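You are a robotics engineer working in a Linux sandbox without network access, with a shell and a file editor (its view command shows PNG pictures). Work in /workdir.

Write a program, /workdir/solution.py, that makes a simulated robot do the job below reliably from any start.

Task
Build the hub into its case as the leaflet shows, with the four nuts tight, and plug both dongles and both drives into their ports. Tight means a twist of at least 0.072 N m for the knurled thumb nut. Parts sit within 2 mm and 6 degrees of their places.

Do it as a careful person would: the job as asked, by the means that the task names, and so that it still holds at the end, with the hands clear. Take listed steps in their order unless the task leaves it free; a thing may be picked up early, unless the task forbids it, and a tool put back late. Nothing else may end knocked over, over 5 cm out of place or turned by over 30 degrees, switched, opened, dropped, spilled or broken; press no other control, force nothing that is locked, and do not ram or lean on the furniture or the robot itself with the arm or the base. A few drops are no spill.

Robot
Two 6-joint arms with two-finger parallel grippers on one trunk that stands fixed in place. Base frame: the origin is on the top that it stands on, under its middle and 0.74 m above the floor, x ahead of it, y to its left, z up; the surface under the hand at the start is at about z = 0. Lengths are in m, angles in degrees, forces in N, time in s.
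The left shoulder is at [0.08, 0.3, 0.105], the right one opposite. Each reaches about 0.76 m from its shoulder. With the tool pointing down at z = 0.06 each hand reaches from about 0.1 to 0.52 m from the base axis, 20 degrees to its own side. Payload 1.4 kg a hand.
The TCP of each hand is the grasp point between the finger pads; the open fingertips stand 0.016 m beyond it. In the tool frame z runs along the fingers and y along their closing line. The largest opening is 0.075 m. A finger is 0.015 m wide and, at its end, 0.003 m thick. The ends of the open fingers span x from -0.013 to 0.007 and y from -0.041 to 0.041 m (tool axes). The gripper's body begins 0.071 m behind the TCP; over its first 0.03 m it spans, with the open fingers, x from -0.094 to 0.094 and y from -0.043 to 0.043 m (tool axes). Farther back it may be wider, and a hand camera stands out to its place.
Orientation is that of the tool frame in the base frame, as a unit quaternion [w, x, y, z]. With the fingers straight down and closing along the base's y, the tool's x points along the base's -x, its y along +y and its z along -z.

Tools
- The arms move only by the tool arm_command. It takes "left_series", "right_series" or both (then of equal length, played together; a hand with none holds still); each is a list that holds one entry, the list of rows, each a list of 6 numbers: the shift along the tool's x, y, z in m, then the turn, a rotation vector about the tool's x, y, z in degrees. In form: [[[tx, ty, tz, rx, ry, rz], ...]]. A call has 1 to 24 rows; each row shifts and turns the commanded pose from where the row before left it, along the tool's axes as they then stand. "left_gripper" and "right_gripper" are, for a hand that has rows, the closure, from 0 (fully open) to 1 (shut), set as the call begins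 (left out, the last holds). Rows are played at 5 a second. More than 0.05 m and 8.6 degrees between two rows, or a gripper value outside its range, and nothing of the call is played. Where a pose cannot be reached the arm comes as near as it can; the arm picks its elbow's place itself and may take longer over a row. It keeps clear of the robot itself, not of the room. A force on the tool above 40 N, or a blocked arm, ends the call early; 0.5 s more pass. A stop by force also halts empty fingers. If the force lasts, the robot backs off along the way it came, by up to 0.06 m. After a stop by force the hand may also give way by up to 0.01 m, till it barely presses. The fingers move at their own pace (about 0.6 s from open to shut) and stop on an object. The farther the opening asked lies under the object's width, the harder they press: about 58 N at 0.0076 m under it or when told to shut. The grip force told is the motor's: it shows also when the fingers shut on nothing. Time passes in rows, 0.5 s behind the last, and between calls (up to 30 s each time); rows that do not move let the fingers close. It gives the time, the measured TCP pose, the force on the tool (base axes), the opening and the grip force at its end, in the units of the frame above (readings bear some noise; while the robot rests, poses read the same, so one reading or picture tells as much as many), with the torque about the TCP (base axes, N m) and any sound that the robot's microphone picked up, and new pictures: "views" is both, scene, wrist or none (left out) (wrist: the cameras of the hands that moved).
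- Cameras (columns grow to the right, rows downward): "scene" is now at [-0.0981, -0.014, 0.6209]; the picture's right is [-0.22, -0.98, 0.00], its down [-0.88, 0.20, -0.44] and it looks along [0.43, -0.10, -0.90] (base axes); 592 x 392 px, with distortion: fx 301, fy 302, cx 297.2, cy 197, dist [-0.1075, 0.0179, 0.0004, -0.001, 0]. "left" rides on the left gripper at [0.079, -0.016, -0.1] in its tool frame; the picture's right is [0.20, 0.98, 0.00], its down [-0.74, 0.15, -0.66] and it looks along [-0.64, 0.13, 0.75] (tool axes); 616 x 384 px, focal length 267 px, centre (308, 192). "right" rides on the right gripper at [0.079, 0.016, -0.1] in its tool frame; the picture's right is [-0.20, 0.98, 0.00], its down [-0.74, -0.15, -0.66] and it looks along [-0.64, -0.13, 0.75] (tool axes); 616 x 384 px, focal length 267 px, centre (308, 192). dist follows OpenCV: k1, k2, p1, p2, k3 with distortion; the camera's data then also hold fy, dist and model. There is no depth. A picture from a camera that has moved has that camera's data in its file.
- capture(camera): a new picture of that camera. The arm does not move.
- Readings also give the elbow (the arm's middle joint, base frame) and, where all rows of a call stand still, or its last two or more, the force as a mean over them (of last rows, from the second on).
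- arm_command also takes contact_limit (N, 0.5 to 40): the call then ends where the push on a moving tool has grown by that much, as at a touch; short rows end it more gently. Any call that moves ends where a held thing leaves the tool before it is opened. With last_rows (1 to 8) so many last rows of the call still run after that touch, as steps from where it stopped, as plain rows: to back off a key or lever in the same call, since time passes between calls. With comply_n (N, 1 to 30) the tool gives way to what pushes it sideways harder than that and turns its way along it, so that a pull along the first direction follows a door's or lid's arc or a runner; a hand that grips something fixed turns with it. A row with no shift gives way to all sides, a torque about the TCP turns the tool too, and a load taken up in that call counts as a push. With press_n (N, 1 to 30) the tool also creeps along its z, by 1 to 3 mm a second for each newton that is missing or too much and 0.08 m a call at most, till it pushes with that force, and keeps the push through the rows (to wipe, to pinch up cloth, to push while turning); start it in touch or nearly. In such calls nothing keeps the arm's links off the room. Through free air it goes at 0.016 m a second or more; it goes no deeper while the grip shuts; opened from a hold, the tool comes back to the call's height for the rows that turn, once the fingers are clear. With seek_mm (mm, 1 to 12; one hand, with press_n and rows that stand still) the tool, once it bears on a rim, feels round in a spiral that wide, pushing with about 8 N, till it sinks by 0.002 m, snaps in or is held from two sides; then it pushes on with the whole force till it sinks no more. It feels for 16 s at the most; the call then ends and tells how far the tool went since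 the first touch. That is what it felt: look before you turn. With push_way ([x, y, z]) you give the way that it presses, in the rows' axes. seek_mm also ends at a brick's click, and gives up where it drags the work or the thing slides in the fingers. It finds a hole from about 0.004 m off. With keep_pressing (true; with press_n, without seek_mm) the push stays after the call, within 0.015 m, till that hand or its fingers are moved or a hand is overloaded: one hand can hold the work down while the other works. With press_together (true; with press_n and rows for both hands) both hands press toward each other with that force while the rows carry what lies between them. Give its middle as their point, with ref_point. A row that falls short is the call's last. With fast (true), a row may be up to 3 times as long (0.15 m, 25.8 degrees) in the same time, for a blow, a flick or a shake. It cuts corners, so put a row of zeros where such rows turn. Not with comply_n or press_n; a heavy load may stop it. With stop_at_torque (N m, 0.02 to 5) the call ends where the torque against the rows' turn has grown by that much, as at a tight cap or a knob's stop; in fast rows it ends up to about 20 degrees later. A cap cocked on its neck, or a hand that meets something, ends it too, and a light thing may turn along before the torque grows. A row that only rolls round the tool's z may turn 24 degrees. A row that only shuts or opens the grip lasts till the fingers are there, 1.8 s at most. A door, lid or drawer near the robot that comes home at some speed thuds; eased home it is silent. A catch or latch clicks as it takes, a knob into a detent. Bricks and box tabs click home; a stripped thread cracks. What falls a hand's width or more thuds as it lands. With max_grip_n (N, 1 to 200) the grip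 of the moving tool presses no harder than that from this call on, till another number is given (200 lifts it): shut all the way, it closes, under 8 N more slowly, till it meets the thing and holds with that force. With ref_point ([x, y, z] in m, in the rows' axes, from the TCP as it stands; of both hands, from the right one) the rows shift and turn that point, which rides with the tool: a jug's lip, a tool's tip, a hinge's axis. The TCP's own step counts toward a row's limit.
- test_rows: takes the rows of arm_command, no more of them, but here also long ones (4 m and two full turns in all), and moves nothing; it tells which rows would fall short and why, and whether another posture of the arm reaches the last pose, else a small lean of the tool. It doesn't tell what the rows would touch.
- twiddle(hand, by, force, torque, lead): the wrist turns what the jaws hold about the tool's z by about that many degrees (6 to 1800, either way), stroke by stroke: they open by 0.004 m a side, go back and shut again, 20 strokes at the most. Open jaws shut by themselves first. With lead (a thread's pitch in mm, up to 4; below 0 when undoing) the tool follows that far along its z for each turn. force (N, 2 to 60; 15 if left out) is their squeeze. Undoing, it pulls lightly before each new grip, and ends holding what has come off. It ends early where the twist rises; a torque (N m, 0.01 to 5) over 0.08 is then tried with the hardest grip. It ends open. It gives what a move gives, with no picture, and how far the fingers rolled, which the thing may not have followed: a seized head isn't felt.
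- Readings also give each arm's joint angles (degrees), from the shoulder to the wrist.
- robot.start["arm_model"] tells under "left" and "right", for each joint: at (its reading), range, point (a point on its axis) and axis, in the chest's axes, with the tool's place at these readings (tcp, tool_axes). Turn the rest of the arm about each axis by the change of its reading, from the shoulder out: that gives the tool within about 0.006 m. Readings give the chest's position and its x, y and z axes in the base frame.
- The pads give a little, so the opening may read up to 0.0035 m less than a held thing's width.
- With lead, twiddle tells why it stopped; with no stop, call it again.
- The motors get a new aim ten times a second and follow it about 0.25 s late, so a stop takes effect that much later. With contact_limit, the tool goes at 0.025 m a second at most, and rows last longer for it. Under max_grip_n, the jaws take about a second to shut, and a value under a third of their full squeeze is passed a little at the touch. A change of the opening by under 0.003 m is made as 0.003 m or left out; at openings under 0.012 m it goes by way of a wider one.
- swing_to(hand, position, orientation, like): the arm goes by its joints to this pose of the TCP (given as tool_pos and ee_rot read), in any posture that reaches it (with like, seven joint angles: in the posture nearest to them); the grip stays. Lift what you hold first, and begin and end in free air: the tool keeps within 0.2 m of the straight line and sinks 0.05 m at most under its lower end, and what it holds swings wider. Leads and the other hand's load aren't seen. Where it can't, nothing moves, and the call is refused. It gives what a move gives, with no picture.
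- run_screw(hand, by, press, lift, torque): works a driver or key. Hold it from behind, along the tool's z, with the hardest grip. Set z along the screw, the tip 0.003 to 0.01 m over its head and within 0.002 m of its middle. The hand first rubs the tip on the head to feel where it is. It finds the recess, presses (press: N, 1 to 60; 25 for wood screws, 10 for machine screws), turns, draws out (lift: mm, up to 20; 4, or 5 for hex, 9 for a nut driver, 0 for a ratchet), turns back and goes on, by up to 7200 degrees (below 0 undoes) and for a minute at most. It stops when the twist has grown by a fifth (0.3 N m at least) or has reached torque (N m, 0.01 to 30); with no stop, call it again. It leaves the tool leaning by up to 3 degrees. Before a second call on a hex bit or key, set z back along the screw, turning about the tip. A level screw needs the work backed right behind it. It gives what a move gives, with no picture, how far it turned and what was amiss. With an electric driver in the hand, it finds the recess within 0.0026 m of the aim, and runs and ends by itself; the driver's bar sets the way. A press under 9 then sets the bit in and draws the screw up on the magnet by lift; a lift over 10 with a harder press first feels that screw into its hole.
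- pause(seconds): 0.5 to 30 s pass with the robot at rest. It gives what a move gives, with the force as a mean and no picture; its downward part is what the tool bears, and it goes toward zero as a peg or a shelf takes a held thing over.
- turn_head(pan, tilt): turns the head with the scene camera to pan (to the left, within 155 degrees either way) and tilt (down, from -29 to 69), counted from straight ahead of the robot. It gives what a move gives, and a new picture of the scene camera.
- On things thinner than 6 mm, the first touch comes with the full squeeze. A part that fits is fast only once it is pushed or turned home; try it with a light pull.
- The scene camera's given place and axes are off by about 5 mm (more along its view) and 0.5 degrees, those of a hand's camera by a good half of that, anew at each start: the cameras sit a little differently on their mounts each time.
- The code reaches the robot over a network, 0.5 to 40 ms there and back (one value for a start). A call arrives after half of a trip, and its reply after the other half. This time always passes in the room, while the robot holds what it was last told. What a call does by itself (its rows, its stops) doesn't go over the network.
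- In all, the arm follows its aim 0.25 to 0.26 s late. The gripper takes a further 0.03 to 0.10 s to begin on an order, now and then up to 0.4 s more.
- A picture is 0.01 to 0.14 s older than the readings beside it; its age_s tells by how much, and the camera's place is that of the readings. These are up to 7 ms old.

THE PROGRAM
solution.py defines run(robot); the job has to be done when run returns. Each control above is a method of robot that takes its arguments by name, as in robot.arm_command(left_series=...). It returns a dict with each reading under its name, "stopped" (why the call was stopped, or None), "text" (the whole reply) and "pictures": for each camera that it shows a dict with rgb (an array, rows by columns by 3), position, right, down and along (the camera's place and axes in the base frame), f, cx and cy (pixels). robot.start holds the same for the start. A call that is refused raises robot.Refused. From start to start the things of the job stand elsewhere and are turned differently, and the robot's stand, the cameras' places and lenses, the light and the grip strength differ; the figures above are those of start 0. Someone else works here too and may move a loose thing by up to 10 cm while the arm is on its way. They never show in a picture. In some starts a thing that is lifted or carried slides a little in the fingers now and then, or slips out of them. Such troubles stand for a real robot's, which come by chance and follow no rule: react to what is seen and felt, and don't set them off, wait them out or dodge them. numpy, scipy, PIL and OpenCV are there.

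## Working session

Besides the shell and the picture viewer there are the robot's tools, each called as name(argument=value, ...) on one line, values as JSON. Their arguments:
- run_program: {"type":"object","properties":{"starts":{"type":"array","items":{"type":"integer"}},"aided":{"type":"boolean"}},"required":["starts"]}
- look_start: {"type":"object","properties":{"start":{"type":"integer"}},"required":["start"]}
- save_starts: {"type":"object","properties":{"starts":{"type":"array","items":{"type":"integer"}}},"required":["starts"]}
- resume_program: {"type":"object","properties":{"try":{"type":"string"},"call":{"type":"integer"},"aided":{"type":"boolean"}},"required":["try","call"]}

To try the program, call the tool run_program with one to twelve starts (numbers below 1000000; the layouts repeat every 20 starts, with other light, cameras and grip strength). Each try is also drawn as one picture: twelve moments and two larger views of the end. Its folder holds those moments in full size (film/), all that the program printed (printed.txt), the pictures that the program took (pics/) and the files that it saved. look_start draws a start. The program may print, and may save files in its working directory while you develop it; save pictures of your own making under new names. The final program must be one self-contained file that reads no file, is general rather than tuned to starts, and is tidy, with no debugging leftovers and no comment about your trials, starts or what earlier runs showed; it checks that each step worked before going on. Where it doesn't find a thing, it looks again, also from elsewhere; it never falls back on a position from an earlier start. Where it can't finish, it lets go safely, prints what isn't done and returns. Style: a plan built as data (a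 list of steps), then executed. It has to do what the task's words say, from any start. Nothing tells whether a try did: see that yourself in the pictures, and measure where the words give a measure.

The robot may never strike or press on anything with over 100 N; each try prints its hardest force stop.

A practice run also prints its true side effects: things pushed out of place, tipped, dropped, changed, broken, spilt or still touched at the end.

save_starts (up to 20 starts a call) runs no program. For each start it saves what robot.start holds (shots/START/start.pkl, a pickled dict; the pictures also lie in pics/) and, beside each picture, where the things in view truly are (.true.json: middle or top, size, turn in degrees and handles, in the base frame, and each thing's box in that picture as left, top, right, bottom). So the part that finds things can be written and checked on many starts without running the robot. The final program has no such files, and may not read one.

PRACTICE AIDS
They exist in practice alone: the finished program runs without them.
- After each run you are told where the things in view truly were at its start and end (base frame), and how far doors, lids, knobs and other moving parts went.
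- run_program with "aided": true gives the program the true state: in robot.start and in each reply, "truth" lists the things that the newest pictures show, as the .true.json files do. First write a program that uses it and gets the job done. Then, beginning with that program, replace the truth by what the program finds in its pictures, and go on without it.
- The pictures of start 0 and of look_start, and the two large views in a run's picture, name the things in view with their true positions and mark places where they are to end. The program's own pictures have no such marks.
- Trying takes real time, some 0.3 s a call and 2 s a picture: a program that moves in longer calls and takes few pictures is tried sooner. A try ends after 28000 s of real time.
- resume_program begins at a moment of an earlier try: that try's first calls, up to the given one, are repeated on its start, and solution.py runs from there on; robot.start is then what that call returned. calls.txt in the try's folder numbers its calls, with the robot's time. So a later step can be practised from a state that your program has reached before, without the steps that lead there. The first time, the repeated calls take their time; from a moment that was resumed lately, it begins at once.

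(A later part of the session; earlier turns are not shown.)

```bash
cd /workdir && cat src/40_arm.py
```

```text
# ---------------------------------------------------------------- the arms

FINGER = np.array([[5.51, -0.05, 14.74], [5.84, 2.75, 15.34], [-5.05, 0, 14.92], [-4, 2, 13.5], [7.37, 0.04, 0.27],
                   [6.07, 7.63, -12.47], [-27.69, 0.68, -9.97], [-23.23, 1.76, -9.16], [-17.54, 0, 1.23],
                   [7.09, 2.94, -48.03], [6.24, 23.02, -49.59], [-62.79, 2.95, -49.22], [-62, 10, -50]])
TIP = np.array([0, 0, 15.2])        # the point between the fingertips
OPEN = 75.0
LEEWAY = 1.5                        # kept from the joints' limits
FINGERS = {s: [Solid(FINGER[:9] * (1, s, 1), BLACK), Solid(FINGER[[4, 5, 6, 7, 9, 10, 11, 12]] * (1, s, 1), BLACK),
               box((-60, 9), (-12 * s, 28 * s), (-80, -46), BLACK, sharp=False)] for s in SIGNS}
FINGER_POINTS = np.vstack([FINGERS[1][0].dotted(2), FINGERS[1][1].dotted(5)])
PALM_POINTS = np.vstack([triple(*grid(np.linspace(-94, 94, 20), np.linspace(-43, 43, 10), -71)),
                         triple(*grid((-94, 104), np.linspace(-43, 43, 6), (-85, -100, -125))),
                         [(x, y, z) for x, y in ring(60, count=12) for z in (-130, -165, -200)]])


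def fingers(width):
    return [Body(FINGERS[s], shift(y=s * width / 2), held=True) for s in SIGNS]


def hand_points(width):
    """Points on the hand in the tool frame, to check where it has room."""
    finger = FINGER_POINTS + (0, width / 2, 0)
    return np.vstack([finger, finger * (1, -1, 1), PALM_POINTS])


def attitude(yaw, tilt):
    """The tool's turn with level jaws: its camera looks along `yaw`, and its fingers lean that way by `tilt`."""
    return spin(z=yaw) @ spin(y=180 - np.asarray(tilt))


class Chain:
    """An arm's six joints as the robot describes them, in its base frame."""

    def __init__(self, start, side):
        model, chest = start['arm_model'][side], np.array(start['chest position'])
        self.real = np.flatnonzero(np.any(model['axis'], axis=1))
        self.at, self.range, points, axes = (np.array(model[key], float)[self.real] for key in ('at', 'range', 'point', 'axis'))
        self.points, self.axes = 1000 * (points + chest), unit(axes)
        self.tool = frame(Rotation.from_matrix(np.transpose(model['tool_axes'])).as_matrix(), 1000 * (model['tcp'] + chest))
        self.wrist = self.points[5] + self.axes[5] * ((self.points[4] - self.points[5]) @ self.axes[5])
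        self.screws = np.zeros((6, 4, 4))
        self.screws[:, :3, :3] = np.cross(np.eye(3), self.axes[:, None])
        self.screws[:, :3, 3] = np.cross(self.points, self.axes)

    def joint(self, index, change):
        change, screw = np.radians(change)[..., None, None], self.screws[index]
        return np.eye(4) + np.sin(change) * screw + (1 - np.cos(change)) * (screw @ screw)

    def links(self, joints):
        return list(itertools.accumulate((self.joint(k, joints[..., k] - self.at[k]) for k in range(6)), np.matmul))

    def pose(self, joints):
        return self.links(joints)[5] @ self.tool

    def solve(self, poses):
        """The joint angles for tool poses, elbow up. Beyond its reach the elbow's angle runs out of range."""
        (foot, shoulder, elbow, cuff), (upright, across, _, _, side, roll) = self.points[:4], self.axes
        moved = poses @ inv(self.tool)
        swing = angle_about(upright, self.wrist - foot, apply(moved, self.wrist) - foot)
        moved = self.joint(0, -swing) @ moved
        pointing = moved[..., :3, :3] @ roll
        way = np.sign(across @ np.cross(side, roll))
        wave = way * np.degrees(np.arcsin(np.clip(pointing @ across, -1, 1)) - np.arcsin(roll @ across))
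        waved = self.joint(4, wave)[..., :3, :3]
        pitch = angle_about(across, waved @ roll, pointing)
        pitched = self.joint(3, pitch)[..., :3, :3]
        rolled = angle_about(roll, side, np.swapaxes(pitched @ waved, -1, -2) @ moved[..., :3, :3] @ side)
        span = apply(moved, self.wrist) - pitched @ (self.wrist - cuff) - shoulder
        upper, fore = elbow - shoulder, cuff - elbow
        cosine = ((span ** 2).sum(-1) - upper @ upper - fore @ fore) / (2 * np.sqrt((upper @ upper) * (fore @ fore)))
        bend = np.degrees(np.arccos(np.clip(cosine, -1, 1))) - angle_about(across, upper, fore)
        lift = angle_about(across, upper + self.joint(2, bend)[..., :3, :3] @ fore, span)
        return self.at + np.stack([swing, lift, bend - 100 * np.maximum(cosine - 1, 0), pitch - lift - bend, wave, rolled], -1)

    def weight(self, joints):
        """The torque (N m) that the arm's own weight puts on each joint."""
        links = self.links(joints)
        points = np.array([apply(link, point) for link, point in zip(links, self.points)])
        axes = np.array([link[:3, :3] @ axis for link, axis in zip(links, self.axes)])
        centres = np.vstack([(points[:4] + points[1:5]) / 2, points[5], apply(links[5] @ self.tool, (10, 0, -95))])
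        carried = np.triu(np.tile((0, 1.5, 1.0, 0.47, 0.4, 0.75), (6, 1)))
        levers = carried @ centres - carried.sum(1)[:, None] * points
        return (np.cross(levers, -0.00981 * UP) * axes).sum(1)


class Arm:
    """An arm whose true pose is kept from its readings and from errors that are learnt from its pictures."""

    # The errors: pose of the foot, joint offsets, sag for each N m, pose of the tool, and passing joint errors.
    FOOT, OFFSET, SAG, TOOL, PASSING = slice(0, 6), slice(6, 12), slice(12, 18), slice(18, 24), slice(24, 30)
    USUAL = np.r_[0, 0, 0, 0, -0.8, 0, np.zeros(6), 0, 0.05, 0, 0.45, 0.6, 0, np.zeros(12)]
    SPREAD = np.r_[12, 12, 6, 0.6, 0.6, 1, 1, 1.2, 1, 3, 2.5, 4, 0, 0.05, 0.08, 0.15, 0.2, 0,
                   0.7, 0.7, 0.7, 0.2, 0.2, 0.2, 0.06, 0.03, 0.03, 0.05, 0.05, 0.05]
    PLAY = np.array([0.12, 0, 0, 0, 0.05, 0.04])
    PICTURE_NOISE = np.diag([0.15, 0.15, 0.15, 0.05, 0.05, 0.05]) ** 2

    def __init__(self, robot, side, base):
        self.robot, self.side, self.base = robot, side, base
        self.chain = Chain(robot.start, side)
        self.errors, self.doubt = self.USUAL.copy(), np.diag(self.SPREAD ** 2)
        self.joints, self.slack, self.load, self.parked = self.chain.at, np.zeros(6), None, False
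        self.take(robot.start)
        self.restart()
        self.mount = inv(self.read) @ View(robot.start['pictures'][side]).given

    def take(self, reply):
        w, x, y, z = reply[f'{self.side}_ee_rot']
        self.read = frame(Rotation.from_quat([x, y, z, w]).as_matrix(), 1000 * np.array(reply[f'{self.side}_tool_pos']))
        self.width = 1000 * reply[f'{self.side}_grip_width']
        self.force = self.base[:3, :3] @ reply[f'{self.side}_wrist_force']
        joints = self.chain.solve(self.read)
        change, self.joints = joints - self.joints, joints
        self.slack = np.clip(self.slack - change, -self.PLAY, self.PLAY)
        kept = np.ones(len(self.errors))
        kept[self.PASSING] = np.exp(-np.abs(change) / 0.5)
        self.errors = self.errors * kept
        self.doubt = self.doubt * np.outer(kept, kept) + np.diag((1 - kept ** 2) * self.SPREAD ** 2)
        return reply

    def misreading(self, joints, errors):
        """The true pose is the first of these poses, times the read one, times the second."""
        bent = joints + self.slack + errors[..., self.OFFSET] + errors[..., self.PASSING] + errors[..., self.SAG] * self.chain.weight(joints)
        foot = frame(pos=self.chain.points[0])
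        return (self.base @ foot @ twist(errors[..., self.FOOT]) @ inv(foot),
                inv(self.chain.pose(joints)) @ self.chain.pose(bent) @ twist(errors[..., self.TOOL]))

    @property
    def pose(self):
        before, after = self.misreading(self.joints, self.errors)
        return before @ self.read @ after

    @property
    def foot(self):
        return apply(self.base, self.chain.points[0])

    def reading_for(self, pose):
        joints = self.joints_for(pose)
        for _ in range(2):
            before, after = self.misreading(joints, self.errors)
            reading = inv(before) @ pose @ inv(after)
            joints = self.chain.solve(reading)
        return reading

    def joints_for(self, poses):
        before, _ = self.misreading(self.joints, self.errors)
        bent = self.errors[self.OFFSET] + self.errors[self.SAG] * self.chain.weight(self.joints)
        return self.chain.solve(inv(before) @ poses @ inv(twist(self.errors[self.TOOL]))) - bent

    def between(self, goal, shares):
        """Poses on the way to the goal: the fingertips go straight, and the hand turns as the joints would turn it."""
        ends = np.array([self.pose, goal])
        first, last = self.joints_for(ends)
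        turned = self.chain.pose(first + np.outer(shares, last - first))
        fixes = twist_of(inv(self.base @ turned[[0, -1]]) @ ends)
        turned = self.base @ turned @ twist(fixes[0] + np.outer(shares, fixes[1] - fixes[0]))
        first, last = apply(ends, TIP)
        return frame(turned[:, :3, :3], first + np.outer(shares, last - first)) @ frame(pos=-TIP)

    def eased(self, poses):
        """The poses, leant outward about the fingertips as far as the arm needs to reach them."""
        poses, tips = poses.copy(), apply(poses, TIP)
        step = frame(turn(1.5 * unit(np.cross(tips - self.foot, UP))), tips) @ frame(pos=-tips)
        for _ in range(40):
            short = self.leeway(poses)[:, 2:4].min(1) < LEEWAY
            if not short.any():
                break
            poses[short] = step[short] @ poses[short]
        return poses

    def leeway(self, poses):
        """How far each joint stays from its limits at these poses."""
        joints = self.joints_for(poses)
        return np.minimum(joints - self.chain.range[:, 0] - (0, 0, 12, 0, 8, 0), self.chain.range[:, 1] - joints - (0, 0, 15, 0, 8, 0))

    def camera_spread(self):
        """How far the camera may be off (the root of its covariance), and how the errors go with that."""
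        before, after = self.misreading(self.joints, self.errors + 0.01 * np.eye(len(self.errors)))
        slopes = twist_of(inv(self.pose @ self.mount) @ before @ self.read @ after @ self.mount) / 0.01
        spread = np.linalg.cholesky(slopes.T @ self.doubt @ slopes + self.PICTURE_NOISE)
        return spread, self.doubt @ slopes @ np.linalg.inv(spread).T

    def learn(self, fit):
        """Takes in a fit in which this arm's view was the first free thing."""
        gain = self.camera_spread()[1]
        self.errors = self.errors + gain @ fit.values[:6]
        self.doubt = self.doubt - gain @ (np.eye(6) - fit.covariance[:6, :6]) @ gain.T

    def unsettle(self, distance):
        """Allows for the board having slid that far."""
        self.doubt[self.FOOT, self.FOOT] += np.diag([distance, distance, 0, 0, 0, distance / 5]) ** 2

    def capture(self):
        return View(self.robot.capture(camera=self.side)['pictures'][self.side], self.pose @ self.mount, self.mount)

    def find_mount(self):
        """Finds where the camera sits on the hand from the outlines of the fingers at three openings."""
        backdrop = Body([box((-900, 100), (-900, 900), (60, 61), TABLE, sharp=False)])
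        spread = (2, 2, 4, 0.2, 0.2, 0.2)
        for width, reaches in ((OPEN, (14, 9, 5, 3, 2)), (12, (4, 3, 2)), (40, (3, 2))):
            self.grip(width)
            view, pair = self.capture(), [Body(finger.solids, finger.pose) for finger in fingers(self.width)]
            view.pose = self.mount
            fit = Fit(view, pair + [backdrop], pair, {view: spread}, reaches, gap=2)
            self.mount, spread = view.pose, fit.roots[0] @ np.linalg.cholesky(fit.covariance)

    def play(self, rows, width=None, **options):
        request = {f'{self.side}_series': [(np.reshape(rows, (-1, 6)) * (0.001, 0.001, 0.001, 1, 1, 1)).tolist()]}
        if width is not None:
            request[f'{self.side}_gripper'] = float(np.clip(1 - width / OPEN, 0, 1))
        return self.take(self.robot.arm_command(**request, **options))

    def rows_through(self, poses, pace):
        """Rows through the poses, in the steps of 0.1 mm that the robot takes."""
        rows = []
        for pose in poses:
            reading = self.reading_for(frame(pos=self.trim) @ pose)
            change = twist_of(inv(self.command) @ reading)
            for left in range(int(max(np.linalg.norm(change[:3]) / pace, np.linalg.norm(change[3:]) / 8)) + 1, 0, -1):
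                rows.append(np.round(twist_of(inv(self.command) @ reading) / left, 1))
                self.command = self.command @ twist(rows[-1])
        return rows

    def restart(self):
        """Counts further moves from where the hand is."""
        self.command, self.trim = self.read, np.zeros(3)

    def follow(self, poses, pace=25.0, **options):
        """Moves through the poses, by `pace` in a row at most; tells whether all rows were played."""
        rows = self.rows_through(poses, pace)
        for first in range(0, len(rows), 24):
            reply = self.play(rows[first:first + 24], **options)
            if reply['stopped'] or any('reach' in key or 'would meet' in key for key in reply):
                self.restart()
                return False
        return True

    def miss(self, goal):
        """How far the fingertips are from where the goal puts them."""
        return apply(goal, TIP) - apply(self.pose, TIP)

    def settle(self, goal, across=0.5, upright=1.0, tries=4):
        """Goes to a pose nearby in free air, and takes up what the joints lag."""
        for attempt in range(tries + 1):
            self.follow([goal], pace=5)
            miss = self.miss(goal)
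            done = np.array([np.hypot(*miss[:2]) < across] * 2 + [abs(miss[2]) < upright])
            if done.all() or attempt == tries:
                return
            self.trim = self.trim + np.where(done, 0.3, 0.7) * miss

    def grip(self, width, **options):
        self.play(np.zeros(6), width, **options)
```

```bash
cd /workdir && cat src/50_bench.py src/60_moves.py
```

```text
# ---------------------------------------------------------------- the bench


class Terrain:
    """The height of what stands on the bench, on a 1 mm grid, with everything widened by a margin."""

    CORNER, SIZE = np.array([-450, -650]), np.array([800, 1300])

    def __init__(self, bodies, margin):
        self.heights = np.zeros(self.SIZE[::-1], np.float32)
        pieces = [apply(body.pose, solid.points) for body in bodies for solid in body.solids]
        for points in sorted(pieces, key=lambda points: points[:, 2].max()):
            outline = cv2.convexHull(np.round(8 * (points[:, :2] - self.CORNER)).astype(np.int32))
            cv2.fillConvexPoly(self.heights, outline, points[:, 2].max(), shift=3)
            cv2.polylines(self.heights, [outline], True, points[:, 2].max(), round(2 * margin), shift=3)
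        leaflet = 1.37 * (np.arange(self.SIZE[0]) + self.CORNER[0] - BOARD[0] - 10 + margin)
        np.maximum(self.heights, leaflet.astype(np.float32), out=self.heights)

    def room(self, poses, points):
        """For each pose, how high the lowest of the points stays above what is under it."""
        if len(poses) > 200:
            return np.concatenate([self.room(some, points) for some in np.array_split(poses, len(poses) // 100)])
        placed = apply(poses, points)
        cells = np.clip(placed[..., :2] - self.CORNER + 0.5, 0, self.SIZE - 1).astype(int)
        return (placed[..., 2] - self.heights[cells[..., 1], cells[..., 0]]).min(-1)


def ground_at(point):
    return np.where(np.all(np.abs(point[..., :2]) < BOARD, axis=-1), MAT, 0.0)


class Bench:
    """What is known of the board, the parts and the arms; it looks, and moves the arms through free air."""

    def __init__(self, robot):
        self.robot = robot
        self.table = Body([box((-2000, 2000), (-2000, 2000), (-9, 0), TABLE, sharp=False)])
        self.board, self.case = make_board(), make_case()
        self.loose = [Part(kind, pose) for kind, pose in STANDS]
        base = self.find_base(robot.start['pictures']['scene'])
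        self.arms = [Arm(robot, side, base) for side in ('left', 'right')]

    def find_base(self, picture):
        """Where the robot stands in the world frame, from the green mat in the scene camera's picture."""
        view = View(picture)
        tones = tone(cv2.GaussianBlur(view.rgb, (0, 0), 1))
        count, labels, stats, _ = cv2.connectedComponentsWithStats(np.uint8((tones[..., 1] < -0.15) & (tones[..., 2] < -0.05)))
        if count < 2:
            raise Trouble('the board is not in view')
        pixels = np.argwhere(labels == 1 + stats[1:, cv2.CC_STAT_AREA].argmax())[:, ::-1]
        middle, sides, angle = cv2.minAreaRect(view.on_level(pixels, MAT)[:, :2].astype(np.float32))
        board = shift(*middle) @ spin(z=(angle + 45) % 90 - 45)
        view.pose = inv(board) @ view.given
        fit = Fit(view, [self.table, self.board, self.case], [self.board, self.case], {view: (5, 5, 8, 0.4, 0.4, 1)}, (6, 4, 3, 2), gap=1)
        if fit.share < 0.25:
            raise Trouble('the board is not in view')
        base = view.pose @ inv(view.given)
        level = spin(z=heading(base[:3, 0]))
        return frame(level[:3, :3], -apply(level, inv(base)[:3, 3]) * (1, 1, 0))

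    def bodies(self, arm):
        return [self.table, self.board, self.case] + self.loose + fingers(arm.width) + [arm.load] * bool(arm.load)

    def terrain(self, margin, without=None):
        """The kit, the robot's mast, and room for whatever lies on the table further out."""
        mast = Body([prism(ring(50, count=12), 0, 900, BLACK)], self.arms[0].base)
        aside = Body([box((-200, 300), (b * near, b * 700), (0, height), TABLE) for b in SIGNS for near, height in ((295, 65), (460, 145))])
        return Terrain([self.board, self.case, mast, aside] + [part for part in self.loose if part is not without], margin)

    def look(self, arm):
        """Takes a picture with the hand's camera, and corrects by it where the arm and the case are."""
        view, bodies = arm.capture(), self.bodies(arm)
        marks = [self.board, self.case] + [part for part in self.loose if part.kind not in (NUT, LONG, HUB)]
        for slid in (0, 6, 25):
            before = arm.doubt.copy()
            arm.unsettle(slid)
            spread = arm.camera_spread()[0]
            sharp = np.linalg.norm(spread.T * (1, 1, 1, 3, 3, 3)) < 2.5
            self.case.pose = CASE
            fit = Fit(view, bodies, marks, {view: spread, self.case: (0.4, 0.4, 0, 0, 0, 0.7)}, search=() if sharp else (4, 2, 1))
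            if fit.share > 0.4:
                arm.learn(fit)
                view.placed = True
                return view
            fit.undo()
            arm.doubt = before
            if len(fit.good) < 250:
                break
        return view

    def travel(self, arm, goal, width=None):
        """Takes the hand up, over all that is in its way, and down to the goal. The other hand makes way."""
        for other in self.arms:
            if other is not arm and not other.parked:
                self.park(other)
        arm.parked = False
        self.fly(arm, goal, width)

    def park(self, arm):
        outward = 20 * np.sign(arm.foot[1] - arm.base[1, 3])
        self.fly(arm, frame(pos=arm.foot * (1, 1, 0)) @ spin(z=outward) @ shift(250, 0, 190) @ attitude(0, 25))
        arm.parked = True

    def fly(self, arm, goal, width=None):
        points = hand_points(max(arm.width, width or 0))
        if arm.load:
            points = np.vstack([points, apply(arm.load.pose, arm.load.kind.points)])
        terrain = self.terrain(8)
        distance = max(np.linalg.norm(arm.miss(goal)) / 20, np.abs(arm.joints_for(goal) - arm.joints).max() / 6)
        poses = arm.between(goal, np.linspace(0, 1, int(distance) + 2))
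        for _ in range(2):
            heights = apply(poses, TIP)[:, 2]
            wanted = heights + np.maximum(0, 8 - terrain.room(poses, points))
            wanted = np.max([wanted, np.r_[wanted[1:], 0], np.r_[0, wanted[:-1]]], 0)
            wanted = np.minimum(np.maximum.accumulate(wanted), np.maximum.accumulate(wanted[::-1])[::-1])
            if wanted.max() > 250:
                raise Trouble('there is no way for the hand')
            poses = arm.eased(shift(z=wanted - heights) @ poses)
        if not arm.follow([poses[0], *poses, poses[-1], goal], width=width):
            raise Trouble(f'the {arm.side} arm did not get through')
        off = twist_of(inv(arm.read) @ arm.command)
        if np.linalg.norm(off[:3]) > 5 or np.linalg.norm(off[3:]) > 1.2:
            arm.restart()

    def viewpoints(self, arm, spots, lowest=75):
        """Poses high over the bench that the arm can take, and how well each shows each of the spots."""
        x, y, z, yaw, tilt, roll = np.random.default_rng(1).uniform((-230, -300, lowest, -180, -40, -20), (170, 300, 135, 180, 20, 20), (4000, 6)).T
        poses = shift(x, y, z) @ attitude(yaw, tilt) @ spin(x=roll) @ frame(pos=-TIP)
        poses = poses[arm.leeway(poses).min(1) > 6]
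        poses = poses[self.terrain(25).room(poses, hand_points(0)[::5]) > 25]
        cameras = poses @ arm.mount
        seen = apply(inv(cameras), spots)
        across, down = np.moveaxis(seen[..., :2] / np.maximum(seen[..., 2:], 1), -1, 0)
        free = (np.abs(across) < 1.05) & (np.abs(down) < 0.65) & (np.abs(across) > 0.8 * down + 0.25)
        distance = np.linalg.norm(seen, axis=-1)
        return poses, free * np.clip((cameras[:, None, 2, 3] / distance - 0.45) / 0.3, 0, 1) * np.clip((380 - distance) / 140, 0, 1)

    def get_bearings(self, arm):
        """Learns the arm's errors from the board's middle, seen from several sides."""
        arm.find_mount()
        poses, worth = self.viewpoints(arm, triple(*grid(np.linspace(-60, 60, 4), np.linspace(-140, 140, 7), 20)), lowest=105)
        worth, joints, placed = worth.mean(1), arm.joints_for(poses), 0
        for _ in range(7):
            best = worth.argmax()
            self.travel(arm, poses[best], width=0)
            placed += self.look(arm).placed
            if placed == 4:
                return
            worth *= np.clip(np.linalg.norm((joints - joints[best]) / (40, 60, 60, 40, 40, 120), axis=1), 0, 1)
        raise Trouble(f'the {arm.side} hand does not find the board')


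# ---------------------------------------------------------------- choosing grasps

TILTS = np.array([-38, -30, -20, -10, -5, 0, 2.5, 5, 7.5, 10, 15, 20, 25, 30, 38])
YAWS = np.arange(0, 360, 15)
GAP = 4.0               # between an open finger and the part


def is_upright(part):
    return lean_of(part.pose) < 20 or (part.kind.is_round and lean_of(part.pose) > 160)


def lowest(poses, points):
    return apply(poses, points)[..., 2].min(-1)


def at_rest(part):
    """The pose into which the part settles on the ground: its axis that is nearest to upright becomes so."""
    rot = part.pose[:3, :3]
    if part.kind.is_round:
        standing = abs(rot[2, 2]) > np.cos(np.radians(part.kind.steady / 0.55))
        rested = np.eye(4) if standing else spin(z=heading(rot[:, 2]) + 90) @ spin(x=90)
    else:
        axis = max(rot.T, key=lambda axis: abs(axis[2]))
        rested = frame(Rotation.align_vectors([UP * np.sign(axis[2])], [axis])[0].as_matrix() @ rot)
    return shift(*part.pose[:2, 3], ground_at(part.pose[:3, 3]) - lowest(rested, part.kind.points)) @ rested


def pinches(part):
    """The yaws of the tool at which its level jaws can close on the part, each with the part's width there."""
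    if part.kind.is_round and is_upright(part):
        return [(yaw, part.kind.widths[0]) for yaw in YAWS]
    return [(heading(part.pose[:3, axis]) + 90 * s, width)
            for axis, width in part.kind.widths.items() if abs(part.pose[2, axis]) < 0.2 for s in SIGNS]


def grasps(part, yaws, tilts):
    """The tool's poses for pinching the part."""
    middle, (sine, cosine) = part.pose[:3, 3], (np.sin(np.radians(tilts)), np.cos(np.radians(tilts)))
    depth = min(part.kind.depth if is_upright(part) else 4.5, middle[2] - ground_at(middle) - 0.9)
    return frame(pos=middle) @ attitude(yaws, tilts) @ shift(-3 * sine, 0, (depth - 2.5 * np.abs(sine)) / cosine - TIP[2])


class Move:
    """One way of taking a part: the arm, the tool's pose on the part, the part's width there, and where the part goes."""

    def __init__(self, arm, part, grasp, width, goal, merit):
        self.arm, self.part, self.grasp, self.width, self.goal, self.merit = arm, part, grasp, width, goal, merit


class Planner:
    """Rates the ways in which the arms can move one part."""

    def __init__(self, bench, part, instead_of=None):
        self.part, self.arms = part, bench.arms
        self.terrains = [bench.terrain(margin, without=instead_of or part) for margin in (0.5, 2, 5)]
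        self.picks = []
        for width in sorted({width for _, width in pinches(part)}):
            yaws, tilts = grid([yaw for yaw, across in pinches(part) if across == width], TILTS)
            tools = grasps(part, yaws, tilts)
            for arm in self.arms:
                merits = self.rate(arm, tools, width, 6)
                keep = np.isfinite(merits)
                if keep.any():
                    self.picks.append((arm, width, inv(part.pose) @ tools[keep], tilts[keep], merits[keep]))

    def rate(self, arm, tools, width, approach):
        """How good the tool's poses are for the joints and the fingers; minus infinity where they won't do."""
        leeway = np.minimum(arm.leeway(tools), arm.leeway(shift(z=approach) @ tools)).min(1)
        merits = np.where(leeway > LEEWAY, 0.1 * np.minimum(leeway, 12), -np.inf)
        points, fits = np.vstack([hand_points(width + 2 * GAP), hand_points(width + 1)[:2 * len(FINGER_POINTS)]]), np.isfinite(merits)
        for terrain, loss in zip(self.terrains, (np.inf, 4, 1.5)):
            fits[fits] = terrain.room(tools[fits], points) > 0.3
            merits[~fits] -= loss
        return merits

    def best(self, options):
        """The best move among options of (arm, width, grasps, goals, merits), or None."""
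        moves = [Move(arm, self.part, holds[k], width, goals[k], merits[k])
                 for arm, width, holds, goals, merits in options if len(merits) for k in [merits.argmax()]]
        return max((move for move in moves if np.isfinite(move.merit)), key=lambda move: move.merit, default=None)

    def to_seat(self, seat, approach, liking, clear=0.0):
        """A move straight to the seat. `liking` rates the tool's tilt and its pose there."""
        if not is_upright(self.part):
            return None
        seats, options = seat @ spin(z=YAWS if self.part.kind.is_round else [0]), []
        for arm, width, holds, tilts, merits in self.picks:
            pick, way = grid(range(len(holds)), range(len(seats)))
            tools = shift(z=clear) @ seats[way] @ holds[pick]
            merits = merits[pick] + liking(tilts[pick], tools)
            options.append((arm, width, holds[pick], seats[way], merits + self.rate(arm, tools, width, approach)))
        return self.best(options)

    def to_ground(self, spot):
        """Moves to a free spot, best first. A part that is not upright is turned as near to upright as one move can."""
        moves, kind = [], self.part.kind
        for arm, width, holds, tilts, merits in self.picks:
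            period = 180 if kind.is_round else 360
            swing = (np.degrees(np.arctan2(-holds[:, 2, 0], -holds[:, 2, 2])) - tilts + period / 2) % period - period / 2
            wanted = [tilts + np.clip(swing, -90, 90) * (np.abs(holds[:, 2, 1]) < 0.3) * way for way in (1, -1)]
            wanted = np.where((np.abs(swing) > 80) & (np.abs(swing) < 100) & (not kind.is_round), wanted[0],
                              np.where((np.abs(swing) > 80) & (np.abs(wanted[1]) < np.abs(wanted[0])), wanted[1], wanted[0]))
            after = np.clip(wanted, TILTS[0], TILTS[-1])
            topples = np.abs(wanted - after) > kind.steady
            after = np.where(topples, tilts, after)
            merits = merits + np.where(np.abs(after - tilts) > 15, 10 - 0.1 * np.abs(wanted - after), -0.03 * np.abs(tilts - 10))
            for yaw in YAWS:
                goals = frame(pos=spot) @ frame((attitude(yaw, after) @ inv(holds))[:, :3, :3])
                under = np.minimum(lowest(goals, kind.points), lowest(goals @ holds, FINGER_POINTS))
                goals = shift(z=spot[2] + 0.6 - under) @ goals
                moves.append(self.best([(arm, width, holds, goals, merits + self.rate(arm, goals @ holds, width, 6))]))
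        return sorted(filter(None, moves), key=lambda move: -move.merit)
```

```bash
cd /workdir && cat src/70_skills.py src/90_run.py dev/harness.py dev/x_truthfind.py dev/lib.py dev/v.py dev/calls.py dev/fake.py dev/build.sh
```

```text
# ---------------------------------------------------------------- handling parts


def along_axes(pose, spread):
    """Deviations along and about the axes in which the pose is given, for a Fit of the thing that has this pose."""
    return np.kron(np.eye(2), pose[:3, :3].T) @ np.diag(spread)[:, np.flatnonzero(spread)]


class Worker(Bench):
    """Takes parts and puts them in their places."""

    def locate(self, arm, view, part, spread=3.0):
        """Corrects where a loose part lies; tells whether it is there."""
        turning = 0 if part.kind.is_round and is_upright(part) else 3 * spread
        fit = Fit(view, self.bodies(arm), [part], {part: along_axes(part.pose, (spread, spread, 0, 0, 0, turning))}, search=(2, 1), spacing=1.5)
        if fit.share < 0.4:
            fit.undo()
        return fit.share >= 0.4

    def check_load(self, arm, view):
        """Corrects how the part sits in the jaws."""
        part = arm.load
        fit = Fit(view, self.bodies(arm), [part], {part: along_axes(part.pose, (0.6, 0.2, 0.25, 0, 1, 0))}, spacing=1.5)
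        return fit

    def pick(self, move):
        arm, part = move.arm, move.part
        rise = apply(part.pose, part.kind.points)[:, 2].max() - lowest(part.pose @ move.grasp, FINGER_POINTS) + 3
        self.travel(arm, shift(z=rise + 5) @ part.pose @ move.grasp, width=move.width + 2 * GAP)
        view = self.look(arm)
        if not self.locate(arm, view, part):
            raise Trouble(f'the {part.kind.name} is not where it was')
        goal = part.pose @ move.grasp
        arm.settle(shift(z=rise) @ goal, across=0.8, upright=1.5)
        arm.settle(goal, across=0.7, upright=0.8, tries=3)
        arm.grip(0, max_grip_n=part.kind.squeeze)
        if not move.width - 4 < arm.width < move.width + 1:
            raise Trouble(f'the jaws did not close on the {part.kind.name}')
        off = twist_of(inv(arm.pose) @ part.pose @ move.grasp)
        self.loose.remove(part)
        part.pose, part.held, arm.load = twist(off * (1, 0, 1, 0, 1, 0)) @ inv(move.grasp), True, part
        arm.follow([shift(z=6) @ goal, *arm.eased(shift(z=[16]) @ goal)], pace=4)
        self.check_load(arm, self.look(arm))

    def let_go(self, arm, width):
        """Opens the jaws and rises clear of the part."""
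        part, arm.load = arm.load, None
        part.pose, part.held = arm.pose @ part.pose, False
        arm.grip(width + 2 * GAP - 1)
        return part

    def put_down(self, move):
        arm = move.arm
        self.travel(arm, arm.eased(shift(z=[10]) @ move.goal @ move.grasp)[0])
        self.check_load(arm, self.look(arm))
        goal = move.goal @ move.grasp
        under = min(lowest(goal @ arm.load.pose, arm.load.kind.points), lowest(goal, FINGER_POINTS))
        goal = shift(z=MAT + 0.5 - under) @ goal
        arm.settle(goal, across=2, upright=0.7, tries=3)
        part = self.let_go(arm, move.width)
        part.pose = at_rest(part)
        self.loose.append(part)
        arm.follow(arm.eased(shift(z=[6, 18]) @ arm.pose), pace=6)

    def free_spots(self, part):
        reach = np.linalg.norm(part.kind.points, axis=1).max() + 15
        spots = triple(*grid(np.arange(-130, 131, 20), np.arange(-200, 201, 20), MAT))
        spots = spots[np.all(np.abs(spots[:, :2]) < BOARD - reach, axis=1)]
        spots = spots[self.terrain(reach, without=part).room(frame(pos=spots), np.zeros((1, 3))) > -1]
        return spots[np.argsort(np.max([np.linalg.norm(spots - arm.foot, axis=1) for arm in self.arms], 0))]

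    def stopover(self, part, to_seat):
        """A move to a free spot, from which the part can go on to its seat or at least lies better."""
        planner = Planner(self, part)
        for spot in self.free_spots(part)[:40:3]:
            for move in planner.to_ground(spot)[:6]:
                rested = Part(part.kind, move.goal)
                rested.pose = at_rest(rested)
                if not is_upright(rested) or to_seat(Planner(self, rested, instead_of=part)):
                    return move
        raise Trouble(f'no hand can take the {part.kind.name}')

    def fetch(self, kind, to_seat):
        """Takes a part of this kind in a grasp that suits its seat."""
        for _ in range(5):
            parts = self.find(kind)
            moves = list(filter(None, (to_seat(Planner(self, part)) for part in parts)))
            if moves:
                move = max(moves, key=lambda move: move.merit)
                self.pick(move)
                return move
            move = self.stopover(parts[0], to_seat)
            self.pick(move)
            self.put_down(move)
        raise Trouble(f'the {kind.name} does not come to lie so that it can be taken')

    def aim(self, move, rise):
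        """The tool's pose that holds the part that high over its seat."""
        return shift(z=rise) @ self.case.pose @ inv(CASE) @ move.goal @ inv(move.part.pose)

    def over_posts(self, move, rise):
        arm = move.arm
        self.travel(arm, arm.eased(self.aim(move, [rise + 8]))[0])
        arm.settle(self.aim(move, rise + 4), across=0.8, upright=1.5)
        self.check_load(arm, self.look(arm))
        arm.settle(self.aim(move, rise + 2.5), across=0.4, upright=1.5)

    def stack(self, kind, seat):
        """Slips a spacer or a plate over the posts and down to its seat."""
        rise = POST_TIP - seat[2, 3] + kind.bottom
        move = self.fetch(kind, lambda planner: planner.to_seat(CASE @ seat, rise + 4, lambda tilts, tools: -0.08 * np.abs(tilts - 12), clear=1.2))
        arm = move.arm
        self.over_posts(move, rise)
        arm.follow([self.aim(move, rise - 8)], pace=1.5)
        say('in', arm.miss(self.aim(move, rise)), arm.force); self.look(arm)
        if arm.miss(self.aim(move, rise))[2] < 3:
            raise Trouble(f'the {kind.name} did not go onto the posts')
        arm.follow([self.aim(move, 1.0)], pace=3)
        say('down', arm.miss(self.aim(move, 0)), arm.force); self.look(arm)
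        part = self.let_go(arm, move.width)
        arm.follow([*arm.eased(shift(z=[rise, rise + 8]) @ arm.pose)], pace=6)
        part.pose = self.case.pose @ seat
        self.case.solids = self.case.solids + [solid.moved(seat) for solid in kind.solids]
        self.look(arm)

    def screw(self, kind, seat):
        rise = POST_TIP - seat[2, 3] + kind.bottom
        move = self.fetch(kind, lambda planner: planner.to_seat(CASE @ seat, rise + 2, lambda tilts, tools: -1.0 * np.abs(tilts)))
        arm = move.arm
        self.over_posts(move, rise)
        arm.follow([self.aim(move, rise - 3.5)], pace=1.5)
        for _ in range(3):
            reply = arm.take(self.robot.twiddle(hand=arm.side, by=1800, force=15, torque=0.12, lead=0.5))
            say(reply['text'][:100])
            if reply['stopped']:
                break
        arm.restart()
        arm.load = None
        arm.follow(arm.eased(shift(z=[6, 16]) @ arm.pose), pace=6)
        self.case.solids = self.case.solids + [solid.moved(seat) for solid in kind.solids]
        self.look(arm)


# ---------------------------------------------------------------- the job

# Each step: the skill, the part, and its seat in the frame of the case bottom's top face.
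PLAN = ([('stack', SHORT, shift(x, y, 4)) for x, y in POSTS]
        + [('stack', HUB, shift(z=8.8))]
        + [('stack', LONG, shift(x, y, 15.6)) for x, y in POSTS]
        + [('stack', COVER, shift(z=23.1))]
        + [('screw', NUT, shift(x, y, 29.1)) for x, y in POSTS])


def run(robot):
    worker = Worker(robot)
    for arm in worker.arms:
        worker.get_bearings(arm)
    for skill, kind, seat in PLAN:
        getattr(worker, skill)(kind, seat)


# ================================================================ development harness
import pickle as _pk, io as _io, base64 as _b64, zlib as _zl, time as _time, traceback as _tb
np.set_printoptions(precision=2, suppress=True, linewidth=200)
_G = globals()
_NAMES = ['Solid', 'Body', 'Part', 'Kind', 'Arm', 'Chain', 'Bench', 'Worker', 'View', 'Move', 'SHORT', 'LONG', 'NUT', 'HUB', 'COVER', 'DONGLE', 'RED_DRIVE', 'BLUE_DRIVE']
def _table():
    t = {n: _G[n] for n in _NAMES}
    for n in _NAMES[10:]: t[n + '.s'] = _G[n].solids
    for s in SIGNS: t['F%d' % s] = FINGERS[s]
    return t
def dumps(obj):
    ids = {id(v): k for k, v in _table().items()}
    class P(_pk.Pickler):
        def persistent_id(s, o):
            if type(o).__name__ in ('Rec', 'Fake'): return 'robot'
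            return ids.get(id(o))
    f = _io.BytesIO(); P(f).dump(obj); return _zl.compress(f.getvalue())
def loads(data, robot=None):
    t = dict(_table(), robot=robot)
    class U(_pk.Unpickler):
        def persistent_load(s, k): return t[k]
    return U(_io.BytesIO(_zl.decompress(data))).load()
class Rec:
    def __init__(s, robot):
        s._r = robot; s.start = robot.start; s.Refused = robot.Refused
        s.log = [('start', {}, s._slim(robot.start))]; s.notes = []; s.lines = []; s.base = 0
    def _slim(s, r):
        d = dict(r); d['pictures'] = {k: {a: b for a, b in p.items() if a != 'rgb'} for k, p in r.get('pictures', {}).items()}
        return d
    def __getattr__(s, name):
        f = getattr(s._r, name)
        def g(**k):
            r = f(**k); s.log.append((name, k, s._slim(r)))
            odd = [f'{key}: {r[key]}' for key in r if not key.startswith(('left_', 'right_', 'chest', 'head', 'left joints', 'right joints')) and key not in ('text', 'pictures', 'truth', 'clock', 'stopped', 'taken')]
            if odd or r.get('stopped'): say('   !', name, r.get('stopped'), odd)
            return r
        return g
    def save(s):
        _pk.dump((s.log, s.notes), open('rec.pkl', 'wb')); open('log.txt', 'w').write('\n'.join(s.lines) + '\n')
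REC = None
def say(*a):
    if REC is not None: REC.lines.append(f'[{REC.base + len(REC.log) - 1}] ' + ' '.join(str(round(float(x), 2)) if isinstance(x, (float, np.floating)) else str(x) for x in a))
def wrap(cls, name, before=None, after=None):
    if not hasattr(cls, name): return
    f = getattr(cls, name)
    def g(self, *a, **k):
        if REC is None: return f(self, *a, **k)
        if before: before(self, *a, **k)
        try: r = f(self, *a, **k)
        except Trouble as e:
            if not getattr(e, 'told', 0): say('  TROUBLE in', name, ':', e); e.told = 1
            raise
        if after: after(self, r, *a, **k)
        return r
    setattr(cls, name, g)
LAST = {}
def _fit_done(self, r, view, bodies, wanted, free, *a, **k):
    LAST['fit'] = self
wrap(Fit, '__init__', after=_fit_done)
def _moved(fit):
    return ' '.join(str(twist_of(inv(p) @ t.pose)) for t, p in fit.poses.items())
def snap(self, arm, view, tag):
    last = max(i for i, e in enumerate(REC.log) if arm.side in e[2]['pictures'])
    REC.notes.append(dict(tag=tag, call=last, side=arm.side, pose=view.pose, mount=view.mount, state=dumps(self)))
def _looked(self, view, arm, *a, **k):
    f = LAST['fit']; say('    look', arm.side, 'note', len(REC.notes), 'placed' if view.placed else 'NOT PLACED', 'share', f.share, 'n', len(f.good), _moved(f)); snap(self, arm, view, 'look')
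wrap(Bench, 'look', after=_looked)
def _located(self, r, arm, view, part, *a, **k):
    f = LAST['fit']; say('    locate', part.kind.name, 'note', len(REC.notes), r, 'share', f.share, 'n', len(f.good), part.pose[:3, 3], _moved(f)); snap(self, arm, view, 'locate')
wrap(Worker, 'locate', after=_located)
def _loaded(self, r, arm, view, *a, **k):
    f = LAST['fit']; say('    load', 'note', len(REC.notes), 'share', f.share, 'n', len(f.good), arm.load and arm.load.pose[:3, 3], _moved(f)); snap(self, arm, view, 'load')
wrap(Worker, 'check_load', after=_loaded)
def _yt(T): return np.array([heading(-T[:3, 0]), np.degrees(np.arctan2(-T[2, 0], -T[2, 2]))])
wrap(Worker, 'pick', before=lambda s, m: say('  pick', m.part.kind.name, m.arm.side, m.part.pose[:3, 3], 'lean', lean_of(m.part.pose), 'yaw,tilt', _yt(m.part.pose @ m.grasp), '->', m.goal[:3, 3], _yt(m.goal @ m.grasp), 'merit', m.merit))
wrap(Arm, 'settle', after=lambda s, r, goal, *a, **k: say('    settled', s.miss(goal)))
wrap(Arm, 'grip', after=lambda s, r, w, *a, **k: say('    grip', w, s.width, REC.log[-1][2][s.side + '_finger_force']))
wrap(Arm, 'find_mount', after=lambda s, r: say('  mount', s.side, s.mount[:3, 3], LAST['fit'].share))
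wrap(Bench, 'get_bearings', after=lambda s, r, arm: say('  errors', arm.errors[:24]))
for _n in ('fly', 'put_down', 'stack', 'screw', 'plug_in', 'fetch', 'stopover', 'find'): wrap(Worker, _n)
RESUME = None
def checkpoint(worker, index):
    say('CHECKPOINT', index); open(f'state_{index}_{REC.base + len(REC.log) - 1}.bin', 'wb').write(dumps(worker))
def dev_run(robot):
    if RESUME:
        first, REC.base, data = RESUME; worker = loads(_b64.b64decode(data), robot)
    else:
        first = 0; worker = Worker(robot)
        for arm in worker.arms: worker.get_bearings(arm)
    for index, (skill, kind, seat) in list(enumerate(PLAN))[first:STOP]:
        checkpoint(worker, index); say('STEP', index, skill, kind.name, seat[:3, 3])
        getattr(worker, skill)(kind, seat)
    checkpoint(worker, index + 1)
STOP = None
def run(robot):
    global REC
    REC = Rec(robot); t = _time.process_time()
    try: dev_run(REC)
    except Exception: say(_tb.format_exc()[-900:])
    say('cpu', _time.process_time() - t); REC.save(); print('\n'.join(REC.lines[-3:])[-700:])
def _find(self, kind):
    if not any(p.kind is kind for p in self.loose):
        for arm in self.arms:
            s = 1 if arm.side == 'left' else -1
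            spots = triple(*grid(np.arange(-220, 160, 20), s * np.arange(-20, 290, 20), 10)); poses, worth = self.viewpoints(arm, spots); unseen = np.ones(len(spots))
            for _ in range(5):
                b = (worth @ unseen).argmax(); unseen *= 1 - 0.95 * worth[b]; self.travel(arm, poses[b], width=0); self.look(arm)
        seen = {}; B = None
        for e in REC.log[::-1]:
            for t in e[2].get('truth') or []:
                if 'board' in t['name']: B = 1000 * np.array(t['centre']) * (1, 1, 0)
        for e in REC.log[-60:]:
            for t in e[2].get('truth') or []:
                k = {'knurled thumb nut': NUT, 'long spacer': LONG}.get(t['name'])
                if k: seen[tuple(np.round(1000 * np.array(t['centre'][:2]) / 4))] = (k, t)
        for k, t in seen.values():
            c = 1000 * np.array(t['centre']) - B
            if any(np.linalg.norm(p.pose[:3, 3] - c) < 5 for p in self.loose): continue
            say('truth', t, c)
            p = Part(k, frame(pos=c) @ spin(z=t['yaw']) @ spin(x=t['tilt'])); p.pose = at_rest(p); self.loose.append(p)
    return sorted([p for p in self.loose if p.kind is kind], key=lambda p: not is_upright(p))
Worker.find = _find
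import glob, pickle, sys, json, time
sys.path.insert(0,'/workdir/dev')
for _f in sorted(glob.glob('/workdir/src/*.py')): exec(compile(open(_f).read(), _f, 'exec'))
from sheet import sheet
np.set_printoptions(precision=2, suppress=True, linewidth=200)
def overlay(view,bodies,wanted=None,scale=3,crop=None,gap=0.4):
    im=cv2.resize(np.clip(view.rgb,0,255).astype(np.uint8),None,fx=scale,fy=scale,interpolation=cv2.INTER_CUBIC)
    if bodies:
        line=view.outline(bodies,bodies if wanted is None else wanted,spacing=2.0,gap=gap)
        sp,n,_=view.place(bodies,line)
        for p in sp:
            x,y=np.round((p+0.5)*scale-0.5).astype(int); im[y:y+1+(scale>2),x:x+1+(scale>2)]=(255,0,255)
    if crop is not None: im=im[max(0,int(crop[1]*scale)):max(1,int(crop[3]*scale)),max(0,int(crop[0]*scale)):max(1,int(crop[2]*scale))]
    return im if im.size else np.zeros((4,4,3),np.uint8)
def zoom(view,point,half,scale,bodies=None,**k):
    c=np.round(view.pixels(apply(inv(view.pose),point))).astype(int)
    hx,hy=(half,half) if np.isscalar(half) else half
    return overlay(view,bodies,scale=scale,crop=(c[0]-hx,c[1]-hy,c[0]+hx,c[1]+hy),**k)
def rundir(run,start=None):
    if isinstance(run,str): return run if run.startswith('/') else '/workdir/runs/'+run
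    return sorted(glob.glob(f'/workdir/runs/{run:03d}_start{"*" if start is None else start}'))[0]
def load(run,start=None):
    d=rundir(run,start)
    log,notes=pickle.load(open(d+'/rec.pkl','rb'))
    files={c:sorted(glob.glob(f'{d}/pics/*_{c}.png'),key=lambda f:int(f.split('/')[-1].split('_')[0])) for c in ('left','right','scene')}
    for c in files:
        have=[e[2]['pictures'][c] for e in log if c in e[2]['pictures']]
        for p,f in zip(have[::-1],files[c][::-1]): p['file']=f
    return log,notes
def pic(p): return dict(p,rgb=cv2.imread(p['file'])[:,:,::-1].copy())
"""v.py run start half scale cols note[:n|p] ...   zoomed overlays round the fingertips (n: no overlay)"""
exec(open('/workdir/dev/fake.py').read())
def note_view(log,n):
    w=loads(n['state']); arm=[a for a in w.arms if a.side==n['side']][0]
    v=View(pic(log[n['call']][2]['pictures'][n['side']]),n['pose'],n['mount']); return w,arm,v
if __name__=='__main__':
    log,notes=load(int(sys.argv[1]),int(sys.argv[2])); half,scale,cols=int(sys.argv[3]),float(sys.argv[4]),int(sys.argv[5]); ims=[]
    for a in sys.argv[6:]:
        n=notes[int(a.rstrip('n'))]; w,arm,v=note_view(log,n); B=None if a.endswith('n') else w.bodies(arm)
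        ims.append(zoom(v,apply(v.pose@inv(v.mount),TIP+(0,0,6)),half,scale,B) if half else overlay(v,B,scale=scale))
    sheet(ims,cols,'/tmp/s.png',labels=sys.argv[6:])
exec(open('/workdir/dev/lib.py').read())
log,notes=load(int(sys.argv[1]),int(sys.argv[2]))
for i in range(int(sys.argv[3]),min(len(log),int(sys.argv[4])+1)):
    n,a,r=log[i]; side='left' if 'left_series' in a or a.get('hand')=='left' else 'right'
    if n=='capture': print(i,n,[(t['name'][:8],t['centre'],t['tilt']) for t in r.get('truth') or [] if len(sys.argv)>5 and sys.argv[5] in t['name']]); continue
    rows=np.array(a.get(side+'_series',[[np.zeros(6)]])[0]); 
    print(i,n[:3],side[0],len(rows),rows.sum(0)*(1e3,1e3,1e3,1,1,1),{k:v for k,v in a.items() if 'series' not in k},1000*np.array(r[side+'_tool_pos']),r[side+'_wrist_force'],r[side+'_grip_width'],r[side+'_finger_force'],r['clock'],r['stopped'] or '')
exec(open('/workdir/dev/lib.py').read()); exec(open('/workdir/dev/harness.py').read())
class Fake: pass
def bench(s):
    r=Fake(); r.start=pickle.load(open(f'/workdir/shots/{s}/start.pkl','rb')); return Worker(r)
#!/bin/bash
# dev/build.sh [final | extra dev files ...]
cd /workdir
if [ "$1" = final ]; then cat src/*.py > solution.py; else cat src/*.py dev/harness.py "$@" > solution.py; fi
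python -m py_compile solution.py && wc -l solution.py
```

```bash
cd /workdir && ls runs/ && cat runs/011_start0/log.txt | cut -c1-220 | tail -60 && ls runs/011_start0 runs/011_start0/film | head -40
```

```text
002_start0
003_start0
004_start0
005_start0
006_start0
007_start0
007_start12
007_start2
008_start0
008_start7
009_start0
010_start0
010_start3
011_start0
011_start7
[54]     load note 13 share 0.57 n 18 [-1.53  0.05 12.17] [0.21 0.03 0.08 0.   0.02 0.  ]
[59]     settled [-0.19  0.04  1.08]
[60] in [-0.58  0.17  5.64] [0.4 0.2 1. ]
[61]     look left note 14 placed share 0.89 n 654 [ 0.02 -0.06  0.04 -0.05  0.03 -0.05] [ 0.12 -0.06  0.    0.    0.    0.11]
[62] down [-0.86  0.24 -2.3 ] [1.8 0.3 1. ]
[63]     look left note 15 placed share 0.87 n 672 [ 0.07  0.09 -0.15 -0.03  0.01 -0.08] [ 0.06 -0.05  0.    0.    0.    0.09]
[64]     grip 14.5 14.0 0.1
[66]     look left note 16 placed share 0.88 n 679 [-0.21 -0.12  0.25  0.06  0.07 -0.01] [0.1  0.02 0.   0.   0.   0.07]
[66] CHECKPOINT 1
[66] STEP 1 stack short spacer [-23.4  23.4   4. ]
[66]   pick short spacer left [-115. -105.   19.] lean 0.0 yaw,tilt [-0. 10.] -> [-33.4  23.4  35.5] [-0. 10.] merit 0.74
[68]     look left note 17 placed share 0.55 n 629 [-0.55 -0.12  0.29 -0.13  0.05 -0.03] [ 0.18  0.2   0.    0.    0.   -0.13]
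[68]     locate short spacer note 18 True share 0.81 n 45 [-114.78 -105.09   19.  ] [ 0.22 -0.09  0.    0.    0.    0.  ]
[70]     settled [ 0.22  0.6  -1.  ]
[74]     settled [0.59 0.02 1.28]
[75]     grip 0 6.2 48.6
[77]     look left note 19 placed share 0.61 n 611 [-0.4  -0.01  0.65 -0.01  0.05  0.  ] [ 0.68  0.07  0.    0.    0.   -0.04]
[77]     load note 20 share 0.62 n 21 [-1.02  0.01 12.23] [ 0.88  0.01  0.27  0.   -0.01  0.  ]
[80]     settled [-0.33  0.26  1.48]
[81]     look left note 21 placed share 0.87 n 714 [-0.36 -0.59 -0.61  0.02 -0.    0.05] [ 0.11 -0.04  0.    0.    0.    0.1 ]
[81]     load note 22 share 0.57 n 20 [-1.14  0.02 12.2 ] [0.11 0.01 0.05 0.   0.02 0.  ]
[83]     settled [0.   0.07 0.8 ]
[84] in [-0.45  0.06  5.11] [ 0.1 -0.3  1.3]
[85]     look left note 23 placed share 0.87 n 671 [-0.07  0.05 -0.09 -0.   -0.03 -0.03] [ 0.08 -0.07  0.    0.    0.    0.15]
[86] down [-0.41 -0.43 -3.37] [-0.4 -1.4  0.6]
[87]     look left note 24 placed share 0.83 n 710 [-0.27  0.13 -0.12  0.04 -0.04  0.09] [ 0.1  -0.04  0.    0.    0.    0.07]
[88]     grip 14.5 14.0 0.0
[90]     look left note 25 placed share 0.89 n 733 [-0.08  0.04  0.12  0.07  0.08  0.01] [ 0.1  -0.05  0.    0.    0.    0.05]
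[90] CHECKPOINT 2
[90] STEP 2 stack short spacer [ 23.4 -23.4   4. ]
[90]   pick short spacer left [-115.  105.   19.] lean 0.0 yaw,tilt [-0. 10.] -> [ 13.4 -23.4  35.5] [-0. 10.] merit 0.74
[92]     look left note 26 placed share 0.68 n 614 [ 0.04 -0.04 -0.42  0.05 -0.21  0.2 ] [ 0.68 -0.06  0.    0.    0.   -0.12]
[92]     locate short spacer note 27 True share 0.77 n 45 [-114.46  105.07   19.  ] [0.54 0.07 0.   0.   0.   0.  ]
[94]     settled [ 0.5  -0.48 -0.34]
[95]     settled [-0.06 -0.25  0.01]
[96]     grip 0 6.2 30.1
[98]     look left note 28 placed share 0.67 n 609 [ 0.09 -0.08  0.26  0.05 -0.01  0.04] [ 0.65 -0.22  0.    0.    0.    0.12]
[98]     load note 29 share 0.62 n 21 [ 0.36 -0.02 12.7 ] [ 0.12 -0.02  0.02  0.   -0.03  0.  ]
[100]     settled [ 0.06 -0.59 -1.48]
[101]     look left note 30 placed share 0.88 n 772 [ 0.11  0.47  0.41 -0.01  0.02 -0.13] [ 0.04 -0.07  0.    0.    0.   -0.04]
[101]     load note 31 share 0.62 n 21 [ 0.32 -0.05 12.71] [ 0.04 -0.03 -0.01  0.   -0.03  0.  ]
[106]     settled [ 0.43 -0.13  0.36]
[107] in [-0.48  0.76  0.25] [ 2.21 -3.2   5.6 ]
[108]     look left note 32 placed share 0.89 n 787 [-0.21  0.03 -0.29 -0.03 -0.01 -0.09] [ 0.09 -0.04  0.    0.    0.   -0.03]
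[108]   TROUBLE in stack : the short spacer did not go onto the posts
[108] Traceback (most recent call last):
  File "solution.py", line 1269, in run
    try: dev_run(REC)
         ~~~~~~~^^^^^
  File "solution.py", line 1263, in dev_run
    getattr(worker, skill)(kind, seat)
    ~~~~~~~~~~~~~~~~~~~~~~^^^^^^^^^^^^
  File "solution.py", line 1220, in g
    try: r = f(self, *a, **k)
             ~^^^^^^^^^^^^^^^
  File "solution.py", line 1127, in stack
    raise Trouble(f'the {kind.name} did not go onto the posts')
<run_path>.Trouble: the short spacer did not go onto the posts

[108] cpu 8.88
runs/011_start0:
calls.txt
film
film.png
log.txt
pics
printed.txt
rec.pkl
solution.py
state_0_37.bin
state_1_66.bin
state_2_90.bin

runs/011_start0/film:
00_0s.png
01_15s.png
02_29s.png
03_42s.png
04_52s.png
05_69s.png
06_92s.png
07_103s.png
08_115s.png
09_128s.png
10_144s.png
11_156s.png
```

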